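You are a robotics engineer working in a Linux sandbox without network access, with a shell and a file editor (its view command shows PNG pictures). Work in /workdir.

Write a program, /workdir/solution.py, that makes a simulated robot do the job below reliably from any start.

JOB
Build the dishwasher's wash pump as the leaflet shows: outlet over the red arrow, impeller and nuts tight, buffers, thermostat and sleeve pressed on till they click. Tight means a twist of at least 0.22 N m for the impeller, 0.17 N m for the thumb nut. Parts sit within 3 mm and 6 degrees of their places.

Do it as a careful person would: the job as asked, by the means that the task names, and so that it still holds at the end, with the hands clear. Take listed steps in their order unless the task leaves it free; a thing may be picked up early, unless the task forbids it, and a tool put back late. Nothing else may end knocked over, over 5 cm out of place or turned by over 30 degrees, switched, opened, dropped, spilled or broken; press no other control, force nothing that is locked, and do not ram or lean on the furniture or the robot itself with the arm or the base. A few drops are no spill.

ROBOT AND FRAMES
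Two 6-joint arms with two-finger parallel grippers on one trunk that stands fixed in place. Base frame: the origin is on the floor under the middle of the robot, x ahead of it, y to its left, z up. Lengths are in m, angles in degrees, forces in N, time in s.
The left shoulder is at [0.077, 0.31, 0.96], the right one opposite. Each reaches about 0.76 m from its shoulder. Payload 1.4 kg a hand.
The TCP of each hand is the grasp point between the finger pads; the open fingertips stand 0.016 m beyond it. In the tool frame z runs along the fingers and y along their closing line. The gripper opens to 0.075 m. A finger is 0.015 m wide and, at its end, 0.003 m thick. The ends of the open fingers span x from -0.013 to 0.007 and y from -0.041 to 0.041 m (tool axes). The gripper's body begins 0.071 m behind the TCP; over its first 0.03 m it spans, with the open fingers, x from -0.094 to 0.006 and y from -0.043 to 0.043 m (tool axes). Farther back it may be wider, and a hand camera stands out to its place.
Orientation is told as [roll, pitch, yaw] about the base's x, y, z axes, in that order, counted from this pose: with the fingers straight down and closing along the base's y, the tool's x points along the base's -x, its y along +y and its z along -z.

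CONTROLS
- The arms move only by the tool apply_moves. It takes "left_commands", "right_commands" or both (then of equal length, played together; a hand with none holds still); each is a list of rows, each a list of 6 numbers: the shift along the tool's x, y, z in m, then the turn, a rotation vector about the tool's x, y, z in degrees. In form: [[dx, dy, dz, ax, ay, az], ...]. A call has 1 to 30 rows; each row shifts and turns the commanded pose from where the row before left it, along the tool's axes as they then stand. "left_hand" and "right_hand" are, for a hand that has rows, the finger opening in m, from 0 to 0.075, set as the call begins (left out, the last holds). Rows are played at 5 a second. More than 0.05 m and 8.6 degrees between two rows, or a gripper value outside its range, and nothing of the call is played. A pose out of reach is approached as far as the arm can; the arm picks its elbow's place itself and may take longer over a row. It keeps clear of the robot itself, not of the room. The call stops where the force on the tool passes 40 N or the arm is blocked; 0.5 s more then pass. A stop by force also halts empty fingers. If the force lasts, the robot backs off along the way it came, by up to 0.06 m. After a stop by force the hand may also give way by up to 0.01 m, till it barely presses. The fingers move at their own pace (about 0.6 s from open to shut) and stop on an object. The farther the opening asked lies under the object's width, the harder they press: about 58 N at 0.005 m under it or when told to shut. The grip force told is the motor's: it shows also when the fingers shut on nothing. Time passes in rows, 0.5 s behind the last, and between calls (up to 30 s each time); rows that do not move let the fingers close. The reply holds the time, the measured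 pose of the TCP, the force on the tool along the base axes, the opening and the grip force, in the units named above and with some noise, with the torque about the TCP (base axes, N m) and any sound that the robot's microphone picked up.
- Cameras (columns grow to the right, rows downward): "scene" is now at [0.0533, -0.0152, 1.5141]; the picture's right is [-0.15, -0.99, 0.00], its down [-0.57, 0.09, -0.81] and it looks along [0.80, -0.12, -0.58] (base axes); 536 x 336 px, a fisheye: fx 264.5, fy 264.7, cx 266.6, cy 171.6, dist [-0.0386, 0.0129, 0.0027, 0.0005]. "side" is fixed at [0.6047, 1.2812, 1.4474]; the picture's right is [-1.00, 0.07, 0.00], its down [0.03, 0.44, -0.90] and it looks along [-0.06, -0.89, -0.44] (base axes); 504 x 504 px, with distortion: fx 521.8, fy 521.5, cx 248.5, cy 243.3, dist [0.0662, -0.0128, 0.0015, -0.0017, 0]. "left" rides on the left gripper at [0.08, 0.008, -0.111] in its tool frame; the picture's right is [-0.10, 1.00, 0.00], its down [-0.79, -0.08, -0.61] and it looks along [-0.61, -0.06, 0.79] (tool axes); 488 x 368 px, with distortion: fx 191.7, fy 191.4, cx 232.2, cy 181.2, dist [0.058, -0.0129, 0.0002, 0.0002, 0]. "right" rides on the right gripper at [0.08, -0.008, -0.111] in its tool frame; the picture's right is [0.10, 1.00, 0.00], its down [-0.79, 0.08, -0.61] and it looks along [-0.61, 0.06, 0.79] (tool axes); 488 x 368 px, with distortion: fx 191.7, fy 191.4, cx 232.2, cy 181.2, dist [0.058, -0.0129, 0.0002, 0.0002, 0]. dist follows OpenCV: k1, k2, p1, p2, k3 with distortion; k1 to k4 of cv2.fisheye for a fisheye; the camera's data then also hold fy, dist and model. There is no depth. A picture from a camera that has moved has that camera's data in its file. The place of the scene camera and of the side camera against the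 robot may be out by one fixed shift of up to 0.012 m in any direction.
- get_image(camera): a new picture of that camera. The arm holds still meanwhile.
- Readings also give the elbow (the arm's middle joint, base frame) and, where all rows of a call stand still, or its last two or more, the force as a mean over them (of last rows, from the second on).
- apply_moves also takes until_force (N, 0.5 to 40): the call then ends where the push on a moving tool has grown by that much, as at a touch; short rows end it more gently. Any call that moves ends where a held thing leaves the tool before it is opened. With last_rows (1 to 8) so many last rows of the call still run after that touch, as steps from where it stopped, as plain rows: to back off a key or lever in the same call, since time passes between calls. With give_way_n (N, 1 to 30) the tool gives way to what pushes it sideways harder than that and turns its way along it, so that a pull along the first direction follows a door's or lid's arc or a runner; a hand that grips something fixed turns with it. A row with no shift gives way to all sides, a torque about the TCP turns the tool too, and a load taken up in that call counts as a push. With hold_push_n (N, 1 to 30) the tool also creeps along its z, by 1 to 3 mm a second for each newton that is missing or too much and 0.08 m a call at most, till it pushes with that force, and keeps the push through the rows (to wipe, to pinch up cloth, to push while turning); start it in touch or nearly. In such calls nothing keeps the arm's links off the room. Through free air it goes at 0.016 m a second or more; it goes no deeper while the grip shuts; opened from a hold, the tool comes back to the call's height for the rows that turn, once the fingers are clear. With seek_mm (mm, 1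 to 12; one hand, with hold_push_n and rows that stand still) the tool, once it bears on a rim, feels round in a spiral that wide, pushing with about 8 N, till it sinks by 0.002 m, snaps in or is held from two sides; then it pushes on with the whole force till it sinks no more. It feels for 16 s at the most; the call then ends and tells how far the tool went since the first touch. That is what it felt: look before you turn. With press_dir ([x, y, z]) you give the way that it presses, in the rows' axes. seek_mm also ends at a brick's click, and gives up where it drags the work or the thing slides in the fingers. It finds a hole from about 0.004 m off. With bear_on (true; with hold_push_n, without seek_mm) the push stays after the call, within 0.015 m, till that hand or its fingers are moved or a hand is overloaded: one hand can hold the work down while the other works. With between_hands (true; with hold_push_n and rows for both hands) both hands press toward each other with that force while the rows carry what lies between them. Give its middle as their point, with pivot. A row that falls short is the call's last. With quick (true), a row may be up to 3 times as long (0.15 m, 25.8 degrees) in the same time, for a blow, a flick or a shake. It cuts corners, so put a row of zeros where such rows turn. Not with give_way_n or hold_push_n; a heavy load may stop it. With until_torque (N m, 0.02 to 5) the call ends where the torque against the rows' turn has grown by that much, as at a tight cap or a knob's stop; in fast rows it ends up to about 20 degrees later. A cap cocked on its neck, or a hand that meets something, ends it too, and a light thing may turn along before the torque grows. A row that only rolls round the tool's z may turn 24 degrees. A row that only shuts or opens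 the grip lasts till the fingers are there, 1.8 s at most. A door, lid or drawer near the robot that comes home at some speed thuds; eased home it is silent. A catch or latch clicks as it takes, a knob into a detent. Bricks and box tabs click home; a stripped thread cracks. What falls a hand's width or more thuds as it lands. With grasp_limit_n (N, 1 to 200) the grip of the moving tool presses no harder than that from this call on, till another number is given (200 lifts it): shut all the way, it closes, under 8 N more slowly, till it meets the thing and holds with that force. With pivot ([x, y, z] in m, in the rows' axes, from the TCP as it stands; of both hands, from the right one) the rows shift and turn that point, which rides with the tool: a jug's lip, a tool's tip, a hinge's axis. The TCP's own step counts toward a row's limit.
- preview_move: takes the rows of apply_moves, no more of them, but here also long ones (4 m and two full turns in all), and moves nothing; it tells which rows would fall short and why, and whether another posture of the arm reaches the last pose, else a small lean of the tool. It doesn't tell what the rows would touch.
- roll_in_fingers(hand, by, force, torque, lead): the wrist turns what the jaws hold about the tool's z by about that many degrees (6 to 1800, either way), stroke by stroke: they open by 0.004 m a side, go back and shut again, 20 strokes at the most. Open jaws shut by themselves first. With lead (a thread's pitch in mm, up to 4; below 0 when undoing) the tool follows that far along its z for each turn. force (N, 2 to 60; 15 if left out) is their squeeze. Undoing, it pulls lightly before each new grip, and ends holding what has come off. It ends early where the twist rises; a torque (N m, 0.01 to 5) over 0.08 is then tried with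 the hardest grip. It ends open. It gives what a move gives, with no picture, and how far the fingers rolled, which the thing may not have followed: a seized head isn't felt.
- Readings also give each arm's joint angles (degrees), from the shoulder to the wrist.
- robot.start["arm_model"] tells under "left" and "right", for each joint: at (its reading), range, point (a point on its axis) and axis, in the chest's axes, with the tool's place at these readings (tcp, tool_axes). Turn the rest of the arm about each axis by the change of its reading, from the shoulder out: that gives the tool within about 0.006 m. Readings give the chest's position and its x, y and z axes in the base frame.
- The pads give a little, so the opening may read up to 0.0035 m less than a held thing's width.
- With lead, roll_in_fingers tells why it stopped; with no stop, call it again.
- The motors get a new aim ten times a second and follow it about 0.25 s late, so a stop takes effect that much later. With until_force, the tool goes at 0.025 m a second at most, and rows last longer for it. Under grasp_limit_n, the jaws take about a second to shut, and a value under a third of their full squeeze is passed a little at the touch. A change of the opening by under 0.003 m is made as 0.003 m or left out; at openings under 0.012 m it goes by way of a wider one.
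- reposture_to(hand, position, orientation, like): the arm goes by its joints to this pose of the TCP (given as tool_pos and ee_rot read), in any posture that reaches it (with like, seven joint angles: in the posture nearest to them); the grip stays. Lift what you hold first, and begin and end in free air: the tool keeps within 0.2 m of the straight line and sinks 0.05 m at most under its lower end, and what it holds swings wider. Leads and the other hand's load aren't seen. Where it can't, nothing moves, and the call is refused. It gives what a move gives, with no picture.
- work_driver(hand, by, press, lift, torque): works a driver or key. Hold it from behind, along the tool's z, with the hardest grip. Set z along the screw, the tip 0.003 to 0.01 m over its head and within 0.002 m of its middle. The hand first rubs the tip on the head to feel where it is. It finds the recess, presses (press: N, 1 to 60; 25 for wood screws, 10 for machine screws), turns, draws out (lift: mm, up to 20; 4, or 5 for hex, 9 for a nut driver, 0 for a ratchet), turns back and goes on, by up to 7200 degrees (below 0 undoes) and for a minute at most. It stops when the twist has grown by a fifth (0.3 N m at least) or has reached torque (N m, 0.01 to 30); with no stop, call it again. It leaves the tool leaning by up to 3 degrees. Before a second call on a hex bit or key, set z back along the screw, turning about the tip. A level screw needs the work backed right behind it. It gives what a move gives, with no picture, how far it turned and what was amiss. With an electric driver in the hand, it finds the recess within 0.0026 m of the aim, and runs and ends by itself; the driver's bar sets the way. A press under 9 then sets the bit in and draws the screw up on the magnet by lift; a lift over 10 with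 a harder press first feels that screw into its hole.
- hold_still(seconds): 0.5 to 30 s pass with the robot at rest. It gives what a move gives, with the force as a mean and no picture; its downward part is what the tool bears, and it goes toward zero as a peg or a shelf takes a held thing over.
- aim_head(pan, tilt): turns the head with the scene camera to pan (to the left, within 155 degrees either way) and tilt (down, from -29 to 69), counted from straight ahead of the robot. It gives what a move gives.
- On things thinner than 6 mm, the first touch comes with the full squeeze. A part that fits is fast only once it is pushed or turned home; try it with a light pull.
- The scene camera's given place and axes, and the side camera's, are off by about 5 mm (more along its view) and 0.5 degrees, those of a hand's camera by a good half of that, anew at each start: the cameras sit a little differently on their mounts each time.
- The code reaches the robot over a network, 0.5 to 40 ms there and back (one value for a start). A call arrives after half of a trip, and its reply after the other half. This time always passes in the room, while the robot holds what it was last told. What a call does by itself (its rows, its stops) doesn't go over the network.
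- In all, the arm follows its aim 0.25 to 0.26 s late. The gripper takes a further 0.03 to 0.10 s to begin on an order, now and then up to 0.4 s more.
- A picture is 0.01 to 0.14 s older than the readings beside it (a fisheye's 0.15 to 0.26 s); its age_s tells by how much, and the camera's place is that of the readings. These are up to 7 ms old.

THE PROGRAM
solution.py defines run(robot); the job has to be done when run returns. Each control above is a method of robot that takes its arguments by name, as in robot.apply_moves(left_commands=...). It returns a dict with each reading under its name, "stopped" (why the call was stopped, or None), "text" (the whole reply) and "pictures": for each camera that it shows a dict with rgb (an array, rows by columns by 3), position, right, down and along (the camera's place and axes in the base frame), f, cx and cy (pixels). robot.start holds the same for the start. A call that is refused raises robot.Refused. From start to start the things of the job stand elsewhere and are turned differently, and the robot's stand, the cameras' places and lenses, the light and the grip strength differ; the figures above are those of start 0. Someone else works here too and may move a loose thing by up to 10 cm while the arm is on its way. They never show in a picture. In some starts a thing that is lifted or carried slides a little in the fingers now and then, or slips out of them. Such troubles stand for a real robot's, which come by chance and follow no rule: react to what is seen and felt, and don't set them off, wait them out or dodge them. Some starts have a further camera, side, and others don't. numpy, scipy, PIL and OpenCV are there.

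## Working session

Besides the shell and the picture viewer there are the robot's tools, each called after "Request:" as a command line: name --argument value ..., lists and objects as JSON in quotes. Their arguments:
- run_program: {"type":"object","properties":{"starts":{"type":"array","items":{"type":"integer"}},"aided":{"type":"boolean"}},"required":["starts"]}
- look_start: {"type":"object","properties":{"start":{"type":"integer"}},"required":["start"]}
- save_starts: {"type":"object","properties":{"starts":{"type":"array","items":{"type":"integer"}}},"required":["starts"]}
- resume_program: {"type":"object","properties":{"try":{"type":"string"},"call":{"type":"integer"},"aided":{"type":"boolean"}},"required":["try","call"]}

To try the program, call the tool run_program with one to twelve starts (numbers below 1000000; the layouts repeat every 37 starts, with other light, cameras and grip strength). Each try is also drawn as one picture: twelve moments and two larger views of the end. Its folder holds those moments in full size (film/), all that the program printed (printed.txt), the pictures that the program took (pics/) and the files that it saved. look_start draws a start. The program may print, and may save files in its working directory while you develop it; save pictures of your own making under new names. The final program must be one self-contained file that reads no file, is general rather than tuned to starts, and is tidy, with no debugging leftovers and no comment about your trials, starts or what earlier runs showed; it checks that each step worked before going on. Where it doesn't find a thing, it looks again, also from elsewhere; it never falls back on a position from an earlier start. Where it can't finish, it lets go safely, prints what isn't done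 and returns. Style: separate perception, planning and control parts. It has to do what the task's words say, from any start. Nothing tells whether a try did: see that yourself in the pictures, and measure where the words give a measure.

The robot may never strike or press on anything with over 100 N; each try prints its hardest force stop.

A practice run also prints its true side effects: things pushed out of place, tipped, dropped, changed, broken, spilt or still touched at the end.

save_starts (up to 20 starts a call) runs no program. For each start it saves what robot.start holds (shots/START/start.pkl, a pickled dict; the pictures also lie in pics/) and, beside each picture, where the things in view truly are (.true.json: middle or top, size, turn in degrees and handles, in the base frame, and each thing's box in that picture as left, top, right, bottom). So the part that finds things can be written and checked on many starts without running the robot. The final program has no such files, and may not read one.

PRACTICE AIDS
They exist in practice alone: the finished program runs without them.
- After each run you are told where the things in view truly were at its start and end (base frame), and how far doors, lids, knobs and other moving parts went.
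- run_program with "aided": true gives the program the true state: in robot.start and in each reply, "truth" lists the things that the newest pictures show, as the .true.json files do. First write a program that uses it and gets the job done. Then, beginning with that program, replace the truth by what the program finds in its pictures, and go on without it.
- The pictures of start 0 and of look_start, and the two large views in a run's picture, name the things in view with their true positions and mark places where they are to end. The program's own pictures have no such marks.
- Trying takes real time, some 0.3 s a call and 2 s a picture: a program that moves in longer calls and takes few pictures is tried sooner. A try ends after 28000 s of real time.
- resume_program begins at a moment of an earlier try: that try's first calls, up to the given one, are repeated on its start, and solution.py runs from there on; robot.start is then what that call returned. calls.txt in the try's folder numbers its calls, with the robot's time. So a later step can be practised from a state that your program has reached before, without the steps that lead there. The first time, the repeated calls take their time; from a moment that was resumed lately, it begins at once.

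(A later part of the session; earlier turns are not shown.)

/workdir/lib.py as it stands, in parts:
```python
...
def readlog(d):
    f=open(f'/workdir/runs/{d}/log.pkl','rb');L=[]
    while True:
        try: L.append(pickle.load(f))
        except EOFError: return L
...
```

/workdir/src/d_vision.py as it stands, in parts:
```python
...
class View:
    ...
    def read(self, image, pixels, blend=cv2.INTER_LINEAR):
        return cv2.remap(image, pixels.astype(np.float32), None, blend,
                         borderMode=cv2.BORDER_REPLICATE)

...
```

```bash
cd /workdir && cat src/e_find.py && sed -n 1,400p lib.py
```

```text
def find_bench(world, view, cell=6.):
    """Places the bench, and the trays on it, by the two green patches that the head sees."""
    xs, ys = np.arange(0, 1000, cell), np.arange(-900, 900, cell)
    grid = np.stack(np.meshgrid(xs, ys, TABLE_HEIGHT + TRAY_FLOOR, indexing='ij'), -1)[:, :, 0]
    pixels = view.project(transform(inverse(world.pose(view.camera)), grid))
    red, green, blue = np.moveaxis(view.read(view.rgb, pixels), -1, 0)
    greenness = (green - np.maximum(red, blue)) / (green + 10)
    greenness = np.clip((greenness - .02) / .07, 0, 1) * view.contains(pixels)
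    patch = np.stack(np.meshgrid(np.arange(-45, 46), np.arange(-85, 86), 0, indexing='ij'), -1)
    best, found = .2, None
    for turn in np.arange(-20, 21, 2) * DEG:
        points = patch[:, :, 0] @ rotation(Z * turn) * cell
        trays = sum(np.all(abs(points - middle)[..., :2] < TRAY_HALF, axis=-1)
                    for middle in TRAYS.values())
        score = cv2.filter2D(greenness.astype(np.float32), -1, (trays * 2. - 1) / trays.sum(),
                             borderType=cv2.BORDER_CONSTANT)
        i, j = np.unravel_index(score.argmax(), score.shape)
        if score[i, j] > best:
            best, found = score[i, j], pose((xs[i], ys[j], TABLE_HEIGHT), rotation(Z * turn))
    if found is not None:
        world.put(world.bench, None, found, spread(12, 0, 0, 1.5))
        for tray in world.trays:
            world.put(tray, world.bench, pose(TRAYS[tray.name]), spread(4, .05, .02, .5))
        Fitter(world, view).fit(world.trays)
    return found is not None


def least_merit(thing):
    """From which merit a find is believed; a fallen part is examined afterwards in any case."""
    return SEEN - .05 * (thing.fallen and thing.name in TIPPED)


class Finder(Fitter):
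    """Finds things in one picture, and judges whether they are where they are believed to be."""

    RANGE = 480.

    def pixels_of(self, points):
        return self.view.project(transform(inverse(self.world.pose(self.view.camera)), points))

    def colour_match(self, thing):
        """How well the picture has the thing's colours where they should show."""
        world, view, matches = self.world, self.view, []
        there, eye = world.pose(thing), world.place(view.camera)
        for patch in paint_of(thing.name, there):
            points = transform(there, ring(patch.radius, patch.height))
            pixels = self.pixels_of(points)
            shown = view.contains(pixels) & ~self.hidden(points, eye, thing)
            if is_lying(there):
                shown[np.argsort(norm(points - eye))[4:]] = False
            if shown.sum() > 2:
                matches.append(view.read(view.likeness(patch), pixels[shown][None]).mean())
        return np.mean(matches) if matches else 1.

    def share_in_view(self, thing):
        world = self.world
        cloud = thing.shape.cloud[::len(thing.shape.cloud) // 60 + 1]
        points, eye = transform(world.pose(thing), cloud), world.place(self.view.camera)
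        seen = transform(inverse(world.pose(self.view.camera)), points)
        return np.mean(self.view.contains(self.view.project(seen)) & (seen[:, 2] > .45 * norm(seen))
                       & (norm(seen) < self.RANGE) & ~self.hidden(points, eye, thing))

    def merit(self, thing):
        """Fits a thing with all that rides on it; how believable the result is, from 0 to 1."""
        quality = self.fit(self.world.family(thing)).get(thing, 0)
        return quality * (.4 + .6 * self.colour_match(thing))

    def best_fit(self, thing, guesses, deviation):
        """Tries poses in the room for a thing; the best merit with its pose. Changes nothing."""
        world, before, results = self.world, self.world.snapshot(), [(0, None)]
        for guess in guesses:
            world.lay(thing, guess, deviation)
            merit = self.merit(thing) * min(1, self.share_in_view(thing) + .35)
            results.append((merit, world.pose(thing)))
            world.restore(before)
        return max(results, key=lambda result: result[0])

    def vacant(self, places, radius, fallen):
        """At which places could a part of this radius lie, among the things that have been found?
        Only one that has fallen gets into a ring or onto the motor's base."""
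        world = self.world
        if fallen:
            points = np.concatenate([transform(world.pose(thing), thing.shape.cloud) for thing in world.found()
                                     if thing not in world.trays and not isinstance(thing.parent, Hand)])
            points = points[points[:, 2] > world.support_height(points) + 1]
            return cKDTree(points[:, :2]).query(places[:, :2])[0] > 4
        result = world.motor_margin(places) < 0
        for other in world.parts:
            if other.parent is world.bench:
                apart = norm((places - transform(world.pose(other), other.shape.middle))[:, :2])
                result &= apart > .8 * (min(radius, 46) + min(other.shape.radius, 46))
        return result

    def free_spots(self, fallen, cell=2.5):
        """Vacant places on the bench and the trays that are in the picture and near enough."""
        world = self.world
        grid = np.stack(np.meshgrid(np.arange(TABLE_FRONT, LEAFLET_FOOT - 12, cell),
                                    np.arange(-TABLE_SIDE, TABLE_SIDE, cell), 0), -1).reshape(-1, 3)
        spots = transform(world.pose(world.bench), grid)
        seen = transform(inverse(world.pose(self.view.camera)), spots)
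        spots = spots[(norm(seen) < self.RANGE) & (seen[:, 2] > .45 * norm(seen))]
        spots = spots[self.view.contains(self.pixels_of(spots))]
        spots = spots[self.vacant(spots, 0, fallen)]
        spots[:, 2] = world.support_height(spots)
        return spots

    def likely_spots(self, name, rest, spots, count):
        """The spots where a part's colour and the edge of its rim show best."""
        view, patch = self.view, paint_of(name, rest)[0]
        likeness = cv2.dilate(view.likeness(patch), np.ones((2, 2), np.uint8))
        if is_lying(rest):
            points = spots[:, None] + transform(rest, Z * patch.height) + ring(2.5, .7 * patch.radius)
        else:
            points = spots[:, None] + transform(rest, ring(patch.radius, patch.height))
        colour = np.zeros(0)
        for batch in np.array_split(points, len(points) // 30000 + 1):
            colour = np.r_[colour, view.read(likeness, self.pixels_of(batch)).mean(axis=1)]
        chosen = np.argsort(-colour)[:20000]
        chosen = chosen[colour[chosen] > .35]
        spots, score = spots[chosen], colour[chosen]
        if len(spots) and not is_lying(rest):
            faces = [(t.bottom if is_tipped(rest) else t.top, t) for t in SHAPES[name].tubes]
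            level, tube = min(faces, key=lambda face: abs(face[0] - patch.height)
                              + 9 * (not face[1].inner <= patch.radius <= face[1].outer))
            rim = self.pixels_of(spots[:, None] + transform(rest, ring(tube.outer, level, 24)))
            along = np.roll(rim, 1, axis=1) - np.roll(rim, -1, axis=1)
            score = score * view.edge_score(rim, along[..., ::-1] * (1, -1), 1) / 24
        best = []
        while len(best) < count and len(spots) and score.max() > .17:
            best.append(spots[score.argmax()])
            apart = norm(spots - best[-1]) > 12
            spots, score = spots[apart], score[apart]
        return best

    def likely_turns(self, thing, poses):
        """Of poses that differ by a turn, the few that agree best with the picture."""
        world, before, scores = self.world, self.world.snapshot(), []
        for guess in poses if len(poses) > 2 else ():
            world.lay(thing, guess, np.zeros(6))
            lines = self.linearise(self.sample([thing]), world.state)
            scores.append(self.colour_match(thing) * sum(
                self.view.edge_score(pixels[None], normals, 2)[0] / len(pixels)
                for pixels, normals, *_ in lines))
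        world.restore(before)
        return [poses[k] for k in np.argsort(scores)[-2 - len(poses) // 8:]] or poses

    def on_rim(self, thing, place):
        """Could a part at this place be lying partly on a tray's rim?"""
        return abs(self.world.tray_margin(place) - 1.5) < thing.shape.radius + 1.5

    def candidates(self, thing, spots):
        count = 3 + 3 * PARTS.count(thing.name) + 3 * thing.fallen
        for poses in resting_ways(thing.name, thing.fallen):
            for spot in self.likely_spots(thing.name, poses[0], spots, count):
                guesses = self.likely_turns(thing, [pose(spot) @ rest for rest in poses])
                deviation = spread(3, .3, .3, 8 * (len(poses) > 1))
                merit, there = self.best_fit(thing, guesses, deviation)
                if thing.shape.radius < 25 and self.on_rim(thing, spot):
                    tilted, other = self.best_fit(thing, [raised(g, 3) for g in guesses],
                                                  deviation + spread(1, 3, 15, 0))
                    if tilted > merit + .05:
                        merit, there, deviation = tilted - .05, other, deviation + spread(1, 3, 10, 0)
                if merit > least_merit(thing) and all(norm(spot - mirage) > 12 for mirage in thing.mirages):
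                    yield merit, thing.name, there, deviation

    def find(self, things):
        """Looks for these lost parts; each place goes to the kind that explains it best."""
        world, things = self.world, sorted(things, key=lambda thing: not thing.fallen)
        kinds = {thing.name: thing for thing in reversed(things)}
        spots = {fallen: self.free_spots(fallen) for fallen in {thing.fallen for thing in things}}
        found = [candidate for thing in kinds.values() if len(spots[thing.fallen])
                 for candidate in self.candidates(thing, spots[thing.fallen])]
        for merit, name, there, deviation in sorted(found, key=lambda c: -c[0]):
            thing = next((t for t in things if t.name == name and t.parent is None), None)
            if thing and self.vacant(transform(there, [thing.shape.middle]), thing.shape.radius, thing.fallen)[0]:
                before = world.snapshot()
                world.lay(thing, there, deviation)
                if self.merit(thing) * min(1, self.share_in_view(thing) + .35) < least_merit(thing) - .03:
                    world.restore(before)
                else:
                    thing.votes = 0.
                    self.check_turn(thing)

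    def outlet_score(self, housing):
        """How well the edges of the socket and the outlet show, which tell the lugs apart."""
        for samples in self.sample([housing]):
            pixels, normals, *_ = self.linearise([samples], self.world.state)[0]
            points, along = samples.points, transform(inverse(OUTLET), samples.points)
            telling = (((norm(points[:, :2] - SOCKET) < 8) & (points[:, 2] > 47))
                       | ((norm(along[:, :2]) < 14) & (along[:, 2] > 47)))
            return np.sum(self.view.nearest_edges(pixels, normals, 1.2)[1][telling] - .3) / 20
        return 0.

    def check_turn(self, thing, closely=True):
        """Weighs the turns in which a thing has nearly the same outline, and takes the likeliest."""
        world, local, before = self.world, thing.local, self.world.snapshot()
        if thing.name == 'housing':
            turns, score = [turned(Z * k * 120 * DEG) for k in range(3)], self.outlet_score
        elif thing.name == 'thermostat' and is_lying(local) and closely:
            body = pose(Z * PAINT[thing.name][0].height)
            turns, score = [pose(), body @ turned(local[2, :3] * np.pi) @ inverse(body)], self.merit
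        else:
            return
        scores = []
        for turn in turns:
            thing.local, world.known = local @ turn, {}
            world.loosen(thing, spread(1, 0, 0, 3))
            scores.append(score(thing))
            world.restore(before)
        nearness = min(200 / norm(world.relative(thing, self.view.camera)[:3, 3]), 1.3) ** 2
        votes = .85 * thing.votes + nearness * (np.array(scores) - np.mean(scores))
        if closely or votes.argmax(): note('turns', thing.name, np.array(scores), votes)
        thing.votes, thing.local = np.roll(votes, -votes.argmax()), local @ turns[votes.argmax()]
        world.known = {}

    def find_motor(self):
        """Looks for the motor all over the mat."""
        world = self.world
        guesses = [world.pose(world.bench) @ pose((x, y, 0))
                   for x in range(-150, 91, 30) for y in range(-90, 91, 30)]
        self.RANGE = np.inf
        merit, there = self.best_fit(world.motor, guesses, spread(12, .05, .02, 5))
        note('motor', merit)
        if merit > SEEN:
            world.lay(world.motor, there, spread(5, .05, .02, 2))
            self.fit(world.family(world.motor))
        return merit > SEEN

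    def find_on_seat(self, thing, seat):
        """Looks for a lost part along the way down its seat. True if it is there."""
        world, deviation = self.world, spread(1, 2.5, 2, 1)
        guesses = [raised(world.pose(seat.base) @ seat.local, height) for height in np.arange(0, seat.gate, 5)]
        merit, there = self.best_fit(thing, guesses, deviation)
        note('on seat', thing.name, merit)
        if merit > SEEN:
            world.put(thing, seat.base, inverse(world.pose(seat.base)) @ there, deviation)
        return merit > SEEN

    def ways_to_lie(self, thing, present, deviation):
        """One pose for each way in which a fallen part may lie at its present place."""
        middle = transform(present, thing.shape.middle)
        if abs(rest_tilt(thing.name, tilt_of(present)) - tilt_of(present)) > 10 * DEG:
            yield present
        for poses in resting_ways(thing.name, fallen=True):
            guesses = self.likely_turns(thing, [self.world.set_over(thing, rest, middle) for rest in poses])
            there = self.best_fit(thing, guesses, deviation)[1]
            if there is not None:
                yield there
                if is_lying(there):
                    centre = pose(transform(there, thing.shape.middle))
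                    yield centre @ turned(Z * np.pi) @ inverse(centre) @ there

    def weigh_rests(self, thing, rivals):
        """Takes the likeliest way in which a fallen part lies, by this picture and by earlier ones.
        The rivals, which are handed on from one picture to the next, are summed merits with poses."""
        world, deviation = self.world, spread(3, .4, 1, 6)
        present, thing.parent, world.known = world.pose(thing), None, {}
        self.update()
        rivals = rivals or [(0, there) for there in self.ways_to_lie(thing, present, deviation)] or [(0, present)]
        fits = [self.best_fit(thing, [there], deviation) for _, there in rivals]
        rivals = sorted(((score + merit, there if fitted is None else fitted)
                         for (score, there), (merit, fitted) in zip(rivals, fits)), key=lambda rival: -rival[0])
        note('rests', thing.name, [(round(score, 2), round(tilt_of(there) / DEG), round(bearing(there[:, 2]) / DEG)) for score, there in rivals])
        world.lay(thing, rivals[0][1], deviation)
        self.merit(thing)
        return rivals

    def refit(self, thing, merit):
        """Lets a thing that may have been nudged or have slipped settle anew, if that fits better."""
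        world, before = self.world, self.world.snapshot()
        if thing.parent is world.bench:
            world.loosen(thing, spread(7, .2, .1, 3 if thing.shape.radius > 40 else 12))
        elif isinstance(thing.parent, Hand):
            sight = thing.local[:3, 3] - world.cameras[thing.parent.side].local[:3, 3]
            depth = 5 * (thing.parent is not self.view.camera.parent)
            world.loosen(thing, SLIDE * 4, 5 * DEG, depth * sight / norm(sight))
        else:
            world.loosen(thing, spread(1.5, 3, 4, 1))
        better = self.merit(thing)
        if better > max(merit + .08, SEEN):
            note('refit', thing.name, merit, better, difference(thing.local, dict((t, l) for t, _, l in before[2])[thing]) / np.repeat([1, DEG], 3))
            return better
        world.restore(before)
        return merit

    def update(self, wanted=()):
        """Fits all things in view and looks for the parts that are not where they were.
        Returns the merit of each thing that shows well enough to be judged."""
        world, camera = self.world, self.view.camera
        hand = camera.parent
        if isinstance(hand, Hand) and hand.opening > FULL_OPENING - .5:
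            self.fit([hand.fingers])
        shown = [sample.thing for sample in self.sample(world.found())]
        doubts = {thing: world.doubt(thing, camera) for thing in shown}
        resting = [thing for thing in shown if not isinstance(thing.parent, Hand)]
        surest = min((doubts[thing] for thing in resting), default=0)
        anchors = [thing for thing in resting if doubts[thing] < 1.5 * surest + .7]
        quality = self.fit(anchors)
        for thing in sorted(set(shown) - set(anchors), key=doubts.get):
            quality.update(self.fit([thing]))
        merits = {}
        for thing in quality:
            if self.share_in_view(thing) > (.3 if thing in wanted else .7):
                merits[thing] = quality[thing] * (.4 + .6 * self.colour_match(thing))
                if thing in wanted or merits[thing] < SEEN and thing.parent is world.bench:
                    merits[thing] = self.refit(thing, merits[thing])
                if thing.parent is world.bench or thing in wanted and not isinstance(thing.parent, Hand):
                    self.check_turn(thing, thing in wanted)
        for thing in world.parts:
            if thing.parent is world.bench and thing in merits:
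                thing.misses = thing.misses + 1 if merits[thing] < GONE else 0
                if thing.misses > (thing not in wanted):
                    note('lost', thing.name, merits[thing])
                    thing.parent, thing.misses = None, 0
                    self.find([thing])
        return merits


import glob,pickle,json,sys,time
for _f in sorted(glob.glob('/workdir/src/[a-y]_*.py'))+['/workdir/src/dev.py']: exec(compile(open(_f).read(),_f,'exec'))
np.set_printoptions(precision=2,suppress=True,linewidth=200)
from geo import start,truth,save,tile,loadpic
def overlay(world,view,things,box=None,f=3,gamma=.7,flip=True,dots=True):
    im=(255*(view.rgb/255)**gamma).astype(np.uint8);W,H=view.size
    F=Fitter(world,view);S=F.sample(things);px=np.concatenate([l[0] for l in F.linearise(S,world.state)]) if S else np.zeros((0,2))
    if flip: im=im[::-1,::-1];px=np.array([W-1,H-1])-px
    if box is None: box=(0,0,W,H)
    x0,y0,x1,y1=box;im=cv2.resize(np.ascontiguousarray(im[y0:y1,x0:x1]),None,fx=f,fy=f,interpolation=cv2.INTER_CUBIC)
    if dots:
        for u in (px-[x0,y0]+.5)*f-.5: cv2.circle(im,(int(u[0]*16),int(u[1]*16)),int(5*f+2),(255,0,255),-1,cv2.LINE_AA,4)
    return im
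def readlog(d):
    f=open(f'/workdir/runs/{d}/log.pkl','rb');L=[]
    while True:
        try: L.append(pickle.load(f))
        except EOFError: return L
def plot(series,name='v/a.png',n=3,size=(520,360)):
    ims=[];C=[(200,0,0),(0,140,0),(0,0,220),(200,120,0),(160,0,160),(0,150,150),(90,90,90)]*3
    for title,sets in series:
        im=np.full((size[1],size[0],3),255,np.uint8);A=np.concatenate([np.c_[x,y] for x,y in sets]);lo,hi=A.min(0),A.max(0)+1e-9
        f=lambda p:((p-lo)/(hi-lo)*(size[0]-40,-(size[1]-50))+(20,size[1]-20)).astype(int)
        z=f(np.zeros(2));cv2.line(im,(0,int(z[1])),(size[0],int(z[1])),(200,200,200));cv2.line(im,(int(z[0]),0),(int(z[0]),size[1]),(200,200,200))
        for (x,y),c in zip(sets,C):
            for p in f(np.c_[x,y]): cv2.circle(im,tuple(map(int,p)),2,c,-1)
        cv2.putText(im,f'{title} x[{lo[0]:.2f},{hi[0]:.2f}] y[{lo[1]:.2f},{hi[1]:.2f}]',(4,16),0,.5,(0,0,0));ims.append(im)
    save(name,tile(ims,n))
NAMES={'wash motor':'motor','slinger ring':'slinger','housing gasket':'gasket','pump housing':'housing','motor capacitor':'capacitor','thumb nut':'nut','inlet sleeve':'sleeve','rubber buffer':'buffer'}
def truth_poses(s):
    out=[]
    for t in truth(s%37):
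        n=NAMES.get(t['name'],t['name']);c=np.array(t['centre'])*1000;R=rotation(Z*(t['yaw']+90)*DEG)
        if n=='seal plate': c-=R@[10,0,0]
        if n=='housing': c-=R@[10,-7.5,0]
        out.append((n,c,t))
    return out
class Replay:
    def __init__(s,L): s.L=L;s.start=L[0][2]
def replay(d):
    L=readlog(d);w=World(L[0][2]);rig=Rig(Replay(L),w)
    def pics():
        for name,kw,r in L[1:]:
            if name!='get_image': rig.take(r);continue
            rig.robot.get_image=lambda camera:r
            yield kw['camera'],rig.picture(kw['camera'])
    return w,rig,pics()
def crop(w,v,th,size=200,dots=True,things=None,margin=1.5,gamma=.7):
    c=transform(w.relative(th,v.camera),th.shape.middle);u=v.project(c)
    r=int(np.clip(np.hypot(th.shape.radius,th.shape.height/2)*margin*v.focal[0]/max(c[2],30),12,170));W,H=v.size
    x,y=int(W-1-u[0]),int(H-1-u[1]);x=int(np.clip(x,r,W-r));y=int(np.clip(y,r,H-r));f=size/(2*r)
    im=(255*(v.rgb/255)**gamma).astype(np.uint8)[::-1,::-1];im=cv2.resize(np.ascontiguousarray(im[y-r:y+r,x-r:x+r]),(size,size),interpolation=cv2.INTER_CUBIC)
    F=Fitter(w,v);S=F.sample(things or [th])
    if dots and S:
        for k,l in enumerate(F.linearise(S,w.state)):
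            for p in (np.array([W-1,H-1])-l[0]-[x-r,y-r]+.5)*f-.5: cv2.circle(im,(int(p[0]*16),int(p[1]*16)),14,(255,0,255) if S[k].thing is th else (0,255,255),-1,cv2.LINE_AA,4)
    return im
def lags(d):
    L=readlog(d);cmd={h:reported_tool(L[0][2],h) for h in SIGN}
    for n,(name,kw,r) in enumerate(L[1:],1):
        if name=='reposture_to': cmd[kw['hand']]=pose(np.array(kw['position'])*1000,Rotation.from_euler('xyz',kw['orientation'],degrees=True).as_matrix()@FINGERS_DOWN)
        if name!='apply_moves': continue
        for h in SIGN:
            if h+'_commands' in kw:
                for row in kw[h+'_commands']: cmd[h]=cmd[h]@pose(np.array(row[:3])*1000,rotation(np.array(row[3:])*DEG))
                yield n,h,cmd[h],r
def looks(d):
    L=readlog(d);f=open(f'/workdir/runs/{d}/looks.pkl','rb');w=World(start(int(d.split('start')[1])%37) if 'pictures' not in L[0][2] or len(L[0][2]['pictures'])<3 else L[0][2])
    while True:
        try: n,cam,wanted,a,b=pickle.load(f)
        except EOFError: return
        b['cov']=a['cov'];yield n,w,(lambda:View(L[n][2]['pictures'][cam],w.cameras[cam])),[w.things[k] for k in wanted],a,b
def show(items,size=260,n=6,name='v/a.png',raw=False,margin=1.5):
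    ims=[]
    for d,ns in items:
        for k,w,v,wanted,a,b in looks(d):
            if k in ns and wanted:
                load_world(w,b);v=v();th=wanted[0]
                if th.parent is None: load_world(w,a)
                if raw: ims.append(crop(w,v,th,size,False,margin=margin))
                ims.append(crop(w,v,th,size,things=w.found(),margin=margin));cv2.putText(ims[-1],f'{d[9:]}:{k}{v.camera.name[0]}',(3,14),0,.5,(255,255,0))
    save(name,tile(ims,n))
def upright(w,v,th,size=300,margin=1.35,dots=True,gamma=.6,things=None):
    # virtual pinhole looking at the part, its axis up
    C=w.relative(th,v.camera);m=transform(C,th.shape.middle);z=m/norm(m);up=C[:3,2]-z*(C[:3,2]@z);up/=norm(up);x=np.cross(z,up);R=np.c_[x,-up,z]
    half=np.hypot(th.shape.radius,th.shape.height/2)*margin/norm(m);g=(np.arange(size)+.5)/size*2-1
    rays=np.stack(np.meshgrid(g*half,g*half,1.),-1)[:,:,0]@R.T*100
    im=(255*(np.clip(v.read(v.rgb,v.project(rays),cv2.INTER_CUBIC),0,255)/255)**gamma).astype(np.uint8)
    if dots:
        for S in Fitter(w,v).sample(things or [th]):
            p=transform(w.relative(S.thing,v.camera),S.points)@R
            for u in (p[:,:2]/p[:,2:]/half+1)/2*size-.5: cv2.circle(im,(int(u[0]*16),int(u[1]*16)),14,(255,0,255) if S.thing is th else (0,255,255),-1,cv2.LINE_AA,4)
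    cv2.putText(im,f'{size/2/half/norm(m):.1f}px/mm',(3,size-5),0,.4,(255,255,0))
    return im
def ups(items,size=300,n=4,name='v/a.png',raw=True,dots=True,margin=1.3,gamma=.6):
    ims=[]
    for d,ns in items:
        for k,w,v,wanted,a,b in looks(d):
            if k in ns and wanted:
                load_world(w,b);v=v();th=wanted[0]
                if th.parent is None: load_world(w,a)
                for o in [False]*raw+[True]*dots: ims.append(upright(w,v,th,size,margin,o,gamma,w.found()))
                cv2.putText(ims[-1],f'{d[9:]}:{k}{v.camera.name[0]}',(3,14),0,.5,(255,255,0))
    save(name,tile(ims,n))
def spot(w,v,base,p,half=14,size=240,dots=False,gamma=.6):
    th=Node.__new__(Node);th.name='x';th.parent=base;th.local=pose(np.subtract(p,(0,0,half/2)));th.slots=w.floor.slots;th.shape=Shape([Tube(0,half*.86,0,half)])
    return upright(w,v,th,size,1,dots,gamma,w.found())
def spots(items,p,half=14,size=240,n=6,dots=False,name='v/a.png'):
    ims=[]
    for d,ns in items:
        for k,w,v,wanted,a,b in looks(d):
            if k in ns:
                load_world(w,b);v=v()
                for o in {False,dots}: ims.append(spot(w,v,w.motor,p,half,size,o))
                cv2.putText(ims[-1],f'{d[9:]}:{k}{v.camera.name[0]}',(3,14),0,.5,(255,255,0))
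    if name: save(name,tile(ims,n))
    return ims
def fulls(items,f=1.05,n=3,name='v/a.png',dots=True):
    ims=[]
    for d,ns in items:
        for k,w,v,wanted,a,b in looks(d):
            if k in ns:
                load_world(w,b);v=v();ims.append(overlay(w,v,w.found(),None,f,dots=dots));cv2.putText(ims[-1],f'{d[9:]}:{k}{v.camera.name[0]}',(3,14),0,.5,(255,255,0))
            if k>=max(ns): break
    save(name,tile(ims,n))
```

```bash
cd /workdir && cat pl1.py && cat fake.py | head -80 && for r in 43 46 47 60 70; do grep -E "END" runs/017_start$r/notes.txt; done; python - <<'E'
import pickle,collections
exec(open('/workdir/lib.py').read())
for s in (46,60):
    L=readlog(f'017_start{s}');print(collections.Counter(n for n,_,_ in L))
E
```

```text
from lib import *
def virtual(m,shift):
    w=World(start(0));
    for s in SIGN: w.joints_moved(s,solve_joints(s,pose((250,600*SIGN[s],1000),hand_axes(40*DEG*SIGN[s],15*DEG)))[0],np.zeros(6),75)
    w.put(w.bench,None,pose((*m,740)),np.zeros(6))
    for t in w.trays: w.put(t,w.bench,pose(TRAYS[t.name]),np.zeros(6))
    w.put(w.motor,w.bench,pose((*shift,0)),np.zeros(6))
    N={'buffer':[(-50,-310),(-125,-390)],'capacitor':[(-52,-202)],'slinger':[(-125,380)],'seal plate':[(68,345)],'seal seat':[(-125,330)],'spring seal':[(-125,278)],'impeller':[(-112,210)],'gasket':[(88,218)],'heater tube':[(-47,360)],'guide ring':[(-32,255)],'housing':[(68,-240.5)],'nut':[(-125,-220),(-125,-270),(-96,-485)],'sleeve':[(98,-378)],'thermostat':[(-22,-254)],'clamp ring':[(18,-375)]}
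    for t in w.parts:
        w.put(t,w.bench,pose((*N[t.name].pop(),4))@(resting_ways(t.name)[0][2 if t.name=='thermostat' else 0]),np.zeros(6))
    return w
S=[('buffer',(*PINS[0],8.3),(12.4,),0),('buffer',(*PINS[1],8.3),(12.4,),0),('capacitor',(*CUP,8.3),(22,),0),('slinger',(0,0,52),(51,),0),('seal plate',(0,0,62),(66,),0),('seal seat',(0,0,66.5),(36,),0),('spring seal',(0,0,78.5),(25,),0),('impeller',(0,0,92),(11,),-90),('gasket',(0,0,76.5),(30,),0),('heater tube',(0,0,66.5),(40,),0),('guide ring',(0,0,94.5),(15,),0),('housing',(0,0,70.5),(45,),0)]+[('nut',(*p,118),(10,),-90) for p in STUDS]+[('thermostat',(*SOCKET,123.6),(9,),0),('sleeve',(0,0,118),(27,),0),('clamp ring',(0,0,122),(36,),0)]
if __name__=='__main__':
  for m,sh in eval(sys.argv[1]):
    w=virtual(m,sh);P=Planner(w);out=[];t0=time.time()
    for n,p,g,tw in S:
        t=[t for t in w.parts if t.name==n and t.parent is w.bench][0];seat=Seat(w.motor,pose(p),g,tw*DEG)
        pl=P.transfer(t,w.pose(t),seat);txt=n[:6]+':'
        if not pl:
            d=P.detour(t,seat)
            if d:
                w.put(t,w.bench,d.seat.local,np.zeros(6));pl=P.transfer(t,w.pose(t),seat);txt+=f'via({d.side[0]},{w.place(t)[0]:.0f},{w.place(t)[1]:.0f})'
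        if pl:
            T=w.pose(w.motor)@pl.seat.local@pl.grip;txt+=f'{pl.side[0]} s{pl.score:.0f} l{np.arccos(-T[2,2])/DEG:.0f} h{bearing(T[:3,1])/DEG-90:.0f}'
        else: txt+='NONE'
        out.append(txt);w.put(t,w.motor,pose(p),np.zeros(6))
    print(m,sh,round(time.time()-t0),' | '.join(out),flush=True)
# kinematic stand-in: no pictures, no contacts
from lib import *
import lib,pl1
class Fake:
    class Refused(Exception): pass
    def __init__(s):
        s.start=start(0);s.q={h:reported_joints(s.start,h) for h in SIGN};s.cmd={h:forward(h,s.q[h]) for h in SIGN};s.o={h:75 for h in SIGN};s.t=0;s.want=20;s.pics=0
    def reply(s):
        r={'stopped':None,'text':'','clock':s.t}
        for h,g in SIGN.items():
            T=forward(h,s.q[h]);q=s.q[h]/DEG
            r.update({h+'_tool_pos':T[:3,3]/1000,h+'_ee_rot':Rotation.from_matrix(T[:3,:3]@FINGERS_DOWN).as_euler('xyz',degrees=True),h+'_joint angles':[-g*q[0],q[1],0,q[2]+90,q[3]+90,g*q[4]+90,g*q[5]],h+'_grip_width':s.o[h]/1000,h+'_finger_force':0,h+'_ft_force':[0,0,0],h+'_torque':[0,0,.4]})
        return r
    def apply_moves(s,**k):
        n=0
        for h in SIGN:
            for row in k.get(h+'_commands',[]):
                s.cmd[h]=s.cmd[h]@pose(np.array(row[:3])*1000,rotation(np.array(row[3:])*DEG));a=solve_joints(h,s.cmd[h])[0];s.q[h]=np.clip(s.q[h],a-FRICTION,a+FRICTION);n=len(k[h+'_commands'])
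            if h+'_hand' in k: s.o[h]=k[h+'_hand']*1000 or s.want
        s.t+=n*.2+.5;return s.reply()
    def get_image(s,**k): return {"pictures":s.start["pictures"]}
    def reposture_to(s,hand,**k): s.cmd[hand]=forward(hand,s.q[hand]);return s.reply()
    def hold_still(s,**k): return s.reply()
def setup(G,m,sh):
    R=Fake();M=G['Mover'];th=G['Builder'].take_hold
    def find_bench(self):
        v=pl1.virtual(m,sh);w=self.world;load_world(w,dump_world(v));w.covariance*=1e-4;w.covariance+=np.eye(len(w.state))*1e-10
        for h in SIGN: R.q[h]=w.hands[h].q;R.cmd[h]=forward(h,R.q[h]);self.rig.arms[h].aim=R.q[h]
        self.rig.take(R.reply())
    def look(self,side,*wanted,seek=False): R.pics+=1;return {t:.7 for t in wanted}
    def take(self,side,thing): h=lib.hold_for(thing.name,self.world.pose(thing));R.want=h.width;R.turns=getattr(R,'turns',0)+1;return th(self,side,thing)
    pr=G['Builder'].press
    def press(self,side,point,most,*a):
        t=self.tool(side);pr(self,side,point,4);self.rig.clicks+=most>30;self.slide(side,t)
    lg=G['Builder'].let_go
    def let_go(self,side,thing,seat):
        lg(self,side,thing,seat)
        if seat.gate: thing.local=self.as_turned(thing,seat).local;self.world.known={}
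    pk=G['Builder'].pick
    def pick(self,*a): R.t0=getattr(R,'turns',0);return pk(self,*a)
    G['Builder'].pick=pick;G['Builder'].press=press;G['Builder'].let_go=let_go;G['Rig'].twist=lambda self,side:.45*(R.turns-getattr(R,'t0',0)>2);M.find_motor=lambda self:None
    M.search=lambda self,*a:None;M.examine=lambda self,t:None
    M.find_bench=find_bench;M.look=look;G['Builder'].take_hold=take
    return R
if __name__=='__main__':
    exec(open(sys.argv[1]).read(),lib.__dict__);R=setup(lib.__dict__,eval(sys.argv[2]),(0,0));os.chdir('/workdir/tmp/start999');lib.run(R);print(R.t,R.pics)
1186 1412.7 END 4133.50 177.39
1295 1560.4 END 4698.95 166.95
1575 1947.3 END 5524.39 263.24
1217 1471.1 END 4577.55 182.24
1437 1697.4 END 5073.08 192.07
Counter({'apply_moves': 973, 'get_image': 313, 'reposture_to': 3, 'aim_head': 3, 'hold_still': 3, 'start': 1})
Counter({'apply_moves': 904, 'get_image': 307, 'reposture_to': 2, 'aim_head': 2, 'hold_still': 2, 'start': 1})
```

```bash
cd /workdir && for r in 43 46 47 60 70; do echo == $r; grep -E "TROUBLE|FAILED|cut" runs/017_start$r/notes.txt | cut -c1-130; grep STEP runs/017_start$r/notes.txt | awk '{printf "%s:%d(%d) ", $4,$2,$1}'; echo; done
```

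```text
== 43
1022 1238.5 cut stopped in row 3 (right hand): the held thing left the tool; the commanded pose is now the measured one []
1023 1239.2 TROUBLE stopped in row 3 (right hand): the held thing left the tool; the commanded pose is now the measured one
1045 1268.7 TROUBLE the fingers do not get to the sleeve
1141 1365.3 cut stopped in row 3 (right hand): the held thing left the tool; the commanded pose is now the measured one []
1142 1366.0 TROUBLE stopped in row 3 (right hand): the held thing left the tool; the commanded pose is now the measured one
0:54(33) 1:96(76) 2:144(120) 3:191(170) 4:242(223) 5:287(270) 6:328(317) 7:376(368) 8:464(427) 9:547(510) 10:594(553) 11:634(598) 12:687(643) 13:831(735) 14:970(823) 15:1102(906) 16:1124(925) 17:1153(946) 18:1222(1010) 19:1349(1129) 
== 46
  23   38.2 TROUBLE the fingers do not get to the motor
 839  993.3 cut stopped in row 4 (left hand): the held thing left the tool; the commanded pose is now the measured one []
 841  995.1 TROUBLE stopped in row 4 (left hand): the held thing left the tool; the commanded pose is now the measured one
0:83(58) 1:129(107) 2:179(154) 3:226(192) 4:284(247) 5:335(295) 6:386(346) 7:431(392) 8:521(457) 9:685(604) 10:729(648) 11:768(693) 12:815(733) 13:1023(865) 14:1190(984) 15:1322(1069) 16:1346(1088) 17:1367(1108) 18:1431(1169) 19:1510(1248) 
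== 47
  56   77.8 TROUBLE the buffer sits badly in the fingers
 168  196.4 TROUBLE the capacitor sits badly in the fingers
 232  287.4 TROUBLE the capacitor is not to be found
 269  358.1 TROUBLE the capacitor is not where it seemed to be
 331  467.0 TROUBLE the capacitor is not where it seemed to be
1048 1240.2 TROUBLE the fingers did not close on the nut
1371 1736.2 cut None [('right hand out of reach, approached as far as the arm can', 'row 5 (row 5: joint 4 at its end (1 is at the
1372 1736.9 TROUBLE a move fell short
0:63(42) 1:135(111) 2:181(157) 3:566(412) 4:618(466) 5:662(512) 6:701(557) 7:776(637) 8:877(707) 9:1061(871) 10:1097(912) 11:1140(961) 12:1188(1009) 13:1373(1120) 14:1522(1223) 15:1661(1312) 16:1693(1338) 17:1716(1357) 18:1821(1455) 19:1897(1531) 
== 60
 619  674.1 TROUBLE the guide ring sits badly in the fingers
0:64(43) 1:101(84) 2:159(143) 3:200(185) 4:254(236) 5:296(279) 6:339(319) 7:381(362) 8:472(425) 9:618(560) 10:660(607) 11:736(675) 12:782(717) 13:932(813) 14:1073(903) 15:1221(990) 16:1253(1015) 17:1280(1039) 18:1351(1103) 19:1424(1173) 
== 70
  58   80.9 TROUBLE the buffer has shifted in the fingers
 206  231.6 cut None [('right hand out of reach, approached as far as the arm can', 'row 21 (row 21: the arm would meet the other 
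 207  232.3 TROUBLE a move fell short
 695  756.6 cut stopped in row 11 (left hand): the held thing left the tool; the commanded pose is now the measured one []
 697  758.1 TROUBLE stopped in row 11 (left hand): the held thing left the tool; the commanded pose is now the measured one
 961 1093.8 TROUBLE the fingers did not close on the nut
1339 1584.6 TROUBLE the fingers do not get to the sleeve
1384 1639.3 cut stopped in row 11 (right hand): the held thing left the tool; the commanded pose is now the measured one []
1385 1640.0 TROUBLE stopped in row 11 (right hand): the held thing left the tool; the commanded pose is now the measured one
0:59(40) 1:208(191) 2:297(264) 3:356(312) 4:402(361) 5:445(406) 6:485(451) 7:544(505) 8:635(569) 9:690(627) 10:735(677) 11:809(751) 12:853(797) 13:1037(911) 14:1208(1026) 15:1347(1119) 16:1373(1139) 17:1393(1159) 18:1482(1244) 19:1619(1371) 
```

```bash
cd /workdir && cut -c1-200 runs/017_start53/notes.txt | head -60; echo; cut -c1-200 runs/017_start68/notes.txt | head -50; ls runs/017_start53 runs/017_start53/film
```

```text
   6    7.4 motor 0.65
   8   13.1 look left {}
   9   13.1 look right {}
   9   13.1 turns thermostat [0.55 0.45] [ 0.02 -0.02]
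   9   13.1 turns housing [-0.03 -0.33  0.25] [ 0.   -0.07  0.07]
   9   13.1 survey missing ['capacitor', 'sleeve', 'clamp ring', 'nut']
  11   27.1 look left {}
  12   27.1 look right {}
  12   27.1 survey missing ['nut']
  14   31.0 look left {}
  15   31.0 look right {}
  15   31.0 survey missing ['nut']
  17   33.4 look left {}
  18   33.4 look right {}
  18   33.4 survey missing ['nut']
  20   35.9 look left {}
  21   35.9 look right {}
  21   35.9 survey missing ['nut']
  23   38.9 look left {}
  24   38.9 look right {}
  24   38.9 survey missing ['nut']
  26   42.7 look left {}
  26   42.7 survey missing ['nut']
  29   50.8 look right {}
  29   50.8 survey missing ['nut']
  31   54.4 look left {}
  32   54.4 refit buffer 0.27 0.42 [ 0.48 -1.15 -0.01 -0.03  0.07 -0.39]
  32   54.4 look right {}
  32   54.4 survey missing []
  34   59.0 look left {motor:0.59}
  36   60.3 look left {motor:0.59}
  37   61.5 creep [ 0.35  0.88 -1.67] dq [ 0.    0.    0.36 -0.29  0.   -1.13] miss [-0.03 -0.28  0.15 -0.2   0.03  0.14] [ 0.36 -0.6   2.06]
  38   62.4 creep [-0.27  0.61 -2.1 ] dq [ 0.    0.    0.44 -0.32  0.   -0.4 ] miss [-0.02 -0.06 -0.11  0.14 -0.01  0.13] [-0.24 -0.29  1.  ]
  39   63.1 creep [ 0.28  0.28 -1.  ] dq [ 0.    0.    0.23 -0.25  0.   -0.42] miss [-0.01  0.04 -0.24  0.25 -0.02  0.01] [-0.14 -0.19  0.68]
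  41   65.8 creep [ 1.03  1.11 -3.43] dq [ 0.    0.41  0.   -0.33  0.53  0.32] miss [-0.06 -0.34  0.35 -0.24  0.17  0.04] [-0.05 -0.12  1.49]
  42   66.5 creep [ 0.58  1.46 -1.54] dq [0.   0.14 0.   0.   0.48 0.  ] miss [-0.03 -0.14  0.    0.06 -0.03 -0.04] [-0.17 -0.33  1.33]
  43   67.4 creep [ 0.18 -0.27 -2.28] dq [ 0.    0.29  0.   -0.26  0.    0.21] miss [ 0.01 -0.1   0.02  0.14  0.07 -0.03] [-0.22  0.51  0.6 ]
  43   67.4 at grip motor [ 0.22 -0.51  0.34] [-1.19  0.71  0.96]
  44   69.0 gripped motor 7.70 50.50
  59   88.9 dragged 117.35 119.58 14.94
  63   92.7 lost thermostat 0.22
  63   92.7 look left {motor:0.34}
  65   96.6 look left {motor:0.29}
  69  103.4 motor 0.22
  72  107.7 motor 0.21
  75  112.0 motor 0.22
  78  116.7 motor 0.34
  78  116.7 TROUBLE the motor is not in sight
  79  116.7 look left {motor:-1.00}
  80  116.7 look right {motor:-1.00}
  84  122.4 motor 0.21
  87  126.8 motor 0.21
  90  131.2 motor 0.22
  93  136.0 motor 0.34
  93  136.0 Traceback (most recent call last):
  File "solution.py", line 2702, in set_up
    self.find_motor()
    ~~~~~~~~~~~~~~~^^
  File "solution.py", line 2170, in find_motor
    raise Trouble('the motor is not in sight')

   6    7.5 motor 0.64
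   8   12.6 look left {}
   9   12.6 look right {}
   9   12.6 turns housing [ 0.02 -0.25  0.28] [ 0.   -0.07  0.07]
   9   12.6 turns thermostat [0.51 0.34] [ 0.04 -0.04]
   9   12.6 survey missing ['sleeve', 'nut']
  11   27.3 look left {}
  12   27.3 look right {}
  12   27.3 survey missing ['nut']
  14   30.7 refit gasket 0.21 0.47 [ 2.05 -7.78 -0.08  0.1  -0.17  0.07]
  14   30.7 look left {}
  15   30.7 look right {}
  15   30.7 survey missing ['nut']
  17   33.0 look left {}
  18   33.0 look right {}
  18   33.0 survey missing ['nut']
  20   35.7 refit gasket 0.30 0.52 [-0.26  6.56  0.21 -0.2   0.06 -0.29]
  20   35.7 look left {}
  21   35.7 look right {}
  21   35.7 survey missing ['nut']
  23   38.8 refit gasket 0.15 0.52 [-3.59 -2.05  0.1  -0.06 -0.03 -0.08]
  23   38.8 look left {}
  24   38.8 refit buffer 0.39 0.47 [ 0.03  1.4   0.04 -0.08 -0.05  2.96]
  24   38.8 look right {}
  24   38.8 survey missing ['nut']
  26   42.5 refit gasket 0.21 0.49 [ 2.73  6.3   0.16 -0.14 -0.03 -0.3 ]
  26   42.5 refit nut 0.22 0.44 [-3.98 -3.31  0.02 -0.04 -0.01  5.33]
  26   42.5 look left {}
  26   42.5 survey missing ['nut']
  29   51.2 refit nut 0.10 0.55 [ 3.94  5.    0.01 -0.02  0.01 -1.04]
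  29   51.2 look right {}
  29   51.2 survey missing ['nut']
  31   54.8 look left {}
  32   54.8 look right {}
  32   54.8 survey missing ['nut']
  34   57.5 look left {}
  34   57.5 survey missing ['nut']
  36   60.0 look right {}
  36   60.0 survey missing ['nut']
  38   65.0 look left {}
  39   65.0 look right {}
  39   65.0 survey missing ['nut']
  41   68.4 look left {}
  41   68.4 survey missing ['nut']
  43   71.9 look right {}
  43   71.9 survey missing ['nut']
  45   74.8 look left {}
  45   74.8 survey missing ['nut']
  47   77.4 look right {}
  47   77.4 survey missing ['nut']
runs/017_start53:
calls.txt
film
film.png
log.pkl
looks.pkl
notes.txt
pics
printed.txt
solution.py

runs/017_start53/film:
00_0s.png
01_7s.png
02_27s.png
03_39s.png
04_54s.png
05_72s.png
06_82s.png
07_101s.png
08_108s.png
09_117s.png
10_131s.png
11_136s.png
```

```bash
cd /workdir && cat src/b_models.py | sed -n 1,140p
```

```text
# =============================================================================================
# Models of the parts, the bench and the robot
# =============================================================================================

BEVEL = .2
# Edges that the cameras look for: T, t top outer and inner, B, b bottom, S side outline.
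Tube = namedtuple('Tube', 'inner outer bottom top edges x y', defaults=('', 0., 0.))
# A line counts only from the side that `facing` points to, if that is given.
Line = namedtuple('Line', 'start end facing', defaults=(None,))


class Shape:
    """A rigid thing made of upright tubes and straight lines, standing on its own z = 0."""

    def __init__(self, tubes, lines=(), folds=0, limbs=()):
        self.tubes, self.lines = list(tubes), list(lines)
        self.limbs = limbs  # further shapes, each with its pose in this one
        self.folds = folds  # looks alike this many times in a full turn; 0 if it is round
        self.solids = np.array([t[:4] + t[5:] for t in self.tubes], float).reshape(-1, 6)
        self.cloud = self._surface_points()
        self.height = self.cloud[:, 2].max()
        self.radius = norm(self.cloud[:, :2]).max()
        self.middle = Z * self.height / 2

    def _surface_points(self, step=4.):
        points = []
        for t in self.tubes:
            angles = np.linspace(0, 2 * np.pi, int(2 * np.pi * t.outer / step) + 5, endpoint=False)
            levels = np.linspace(t.top, t.bottom, int((t.top - t.bottom) / (2 * step)) + 2)
            rings = [(t.outer, z) for z in levels]
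            rings += [(r, t.top) for r in np.arange(t.inner, t.outer - 1, 2 * step)]
            points += [polar(r, angles, z) + (t.x, t.y, 0) for r, z in rings]
        for line in self.lines:
            count = int(norm(np.subtract(line.end, line.start)) / step) + 2
            points.append(np.linspace(line.start, line.end, count))
        return np.concatenate(points + [transform(at, limb.cloud) for at, limb in self.limbs])

    def edges(self, eye, step):
        """Points and tangents along the edges as seen from the eye, `step` radians apart."""
        points, tangents = [np.empty((0, 3))], [np.empty((0, 3))]

        def add_line(start, end):
            start, along = np.array(start, float), np.subtract(end, start)
            sight = start + along / 2 - eye
            count = int(np.clip(norm(np.cross(along, sight)) / (sight @ sight) / step, 1, 60))
            points.append(start + np.outer((np.arange(count) + .5) / count, along))
            tangents.append(np.tile(along / norm(along), (count, 1)))

        for t in self.tubes:
            centre = np.array([t.x, t.y, 0.])
            for mark, radius, z in (('T', t.outer, t.top - BEVEL), ('t', t.inner, t.top - BEVEL),
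                                    ('B', t.outer, t.bottom + BEVEL), ('b', t.inner, t.bottom + BEVEL)):
                if mark in t.edges:
                    count = np.clip(5.5 * radius / norm(centre + Z * z - eye) / step, 8, 120)
                    angles = np.linspace(0, 2 * np.pi, int(count), endpoint=False)
                    points.append(polar(radius, angles, z) + centre)
                    tangents.append(polar(1, angles + np.pi / 2))
            if 'S' in t.edges and norm((eye - centre)[:2]) > t.outer:
                spread = np.arccos(t.outer / norm((eye - centre)[:2]))
                for foot in polar(t.outer, bearing(eye - centre) + np.array([-spread, spread])):
                    add_line(centre + foot + Z * t.bottom, centre + foot + Z * t.top)
        for line in self.lines:
            if line.facing is None or (eye - line.start) @ line.facing > 0:
                add_line(line.start, line.end)
        for at, limb in self.limbs:
            own_points, own_tangents = limb.edges(transform(np.linalg.inv(at), eye), step)
            points.append(transform(at, own_points))
            tangents.append(own_tangents @ at[:3, :3].T)
        return np.concatenate(points), np.concatenate(tangents)

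    def on_outline(self, points, tangents, eye):
        """Which edge points have something else than this shape on one side, seen from the eye?"""
        rays = points - eye
        across = np.cross(rays, tangents)
        across *= 1.2 / (norm(across)[:, None] + 1e-9)
        return ~np.all([self.hides(eye + 2 * (rays + way * across), eye) for way in (1, -1)], axis=0)

    def hides(self, points, eye, skin=.35):
        """Which of the points does this shape hide from the eye?"""
        inner, outer, bottom, top, x, y = self.solids.T
        ray = eye - points
        rise = np.where(abs(ray[:, 2:]) < 1e-6, 1e-6, ray[:, 2:])
        low, high = (bottom + skin - points[:, 2:]) / rise, (top - skin - points[:, 2:]) / rise
        enter, leave = np.maximum(np.minimum(low, high), 0), np.minimum(np.maximum(low, high), 1)
        dx, dy = points[:, :1] - x, points[:, 1:2] - y
        a = ray[:, :1] ** 2 + ray[:, 1:2] ** 2 + 1e-9
        b, c = dx * ray[:, :1] + dy * ray[:, 1:2], dx ** 2 + dy ** 2
        nearest, first, last = ((a * s + 2 * b) * s + c for s in
                                (np.minimum(np.maximum(-b / a, enter), leave), enter, leave))
        bore = np.where(inner > 0, (inner + skin) ** 2, -1)
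        hidden = np.any((leave > enter) & (nearest < (outer - skin) ** 2)
                        & (np.maximum(first, last) > bore), axis=1)
        for at, limb in self.limbs:
            back = np.linalg.inv(at)
            hidden |= limb.hides(transform(back, points), transform(back, eye))
        return hidden

    def squashed(self, direction, ratio):
        return Shape([], limbs=[(pose(axes=np.eye(3) - (1 - ratio) * np.outer(direction, direction)), self)])


class Hull:
    """A convex piece of the robot."""

    def __init__(self, corners):
        self.corners = np.array(corners, float)
        planes = np.unique(ConvexHull(self.corners).equations.round(5), axis=0)
        self.normals, self.offsets = planes[:, :3], planes[:, 3]

    def distance(self, points):
        return np.max(points @ self.normals.T + self.offsets, axis=1)

    def hides(self, points, eye, skin):
        start = points @ self.normals.T + self.offsets - skin
        end = self.normals @ eye + self.offsets - skin
        crossing = start / np.where(abs(start - end) < 1e-9, 1e-9, start - end)
        enter = np.max(np.where(start > 0, np.where(end < 0, crossing, 2), 0), axis=1)
        leave = np.min(np.where((start <= 0) & (end > 0), crossing, 1), axis=1)
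        return enter < leave


def box(xs, ys, zs):
    return Hull(list(itertools.product(xs, ys, zs)))


def slab_outline(half, bottom, top, corner):
    """The outline of a flat rectangular thing: the foot of near sides, the top of far ones."""
    lines = []
    for outward, along in ((X, Y), (-X, Y), (Y, X), (-Y, X)):
        middle, reach = outward * (*half, 0), along * (*half, 0) - along * corner
        lines += [Line(middle - reach + Z * z, middle + reach + Z * z, outward * way)
                  for z, way in ((bottom, 1), (top, -1))]
    return lines


TABLE_HEIGHT = 740.
TRAY_FLOOR, TRAY_RIM = 4., 10.7
TRAYS = {'left tray': (-6.5, 290.5, 0), 'right tray': (-6.5, -291., 0)}  # in the bench's frame
TRAY_HALF = (157.5, 129.)
TRAY_OUTLINE = slab_outline(TRAY_HALF, 0, TRAY_RIM, 12)
```

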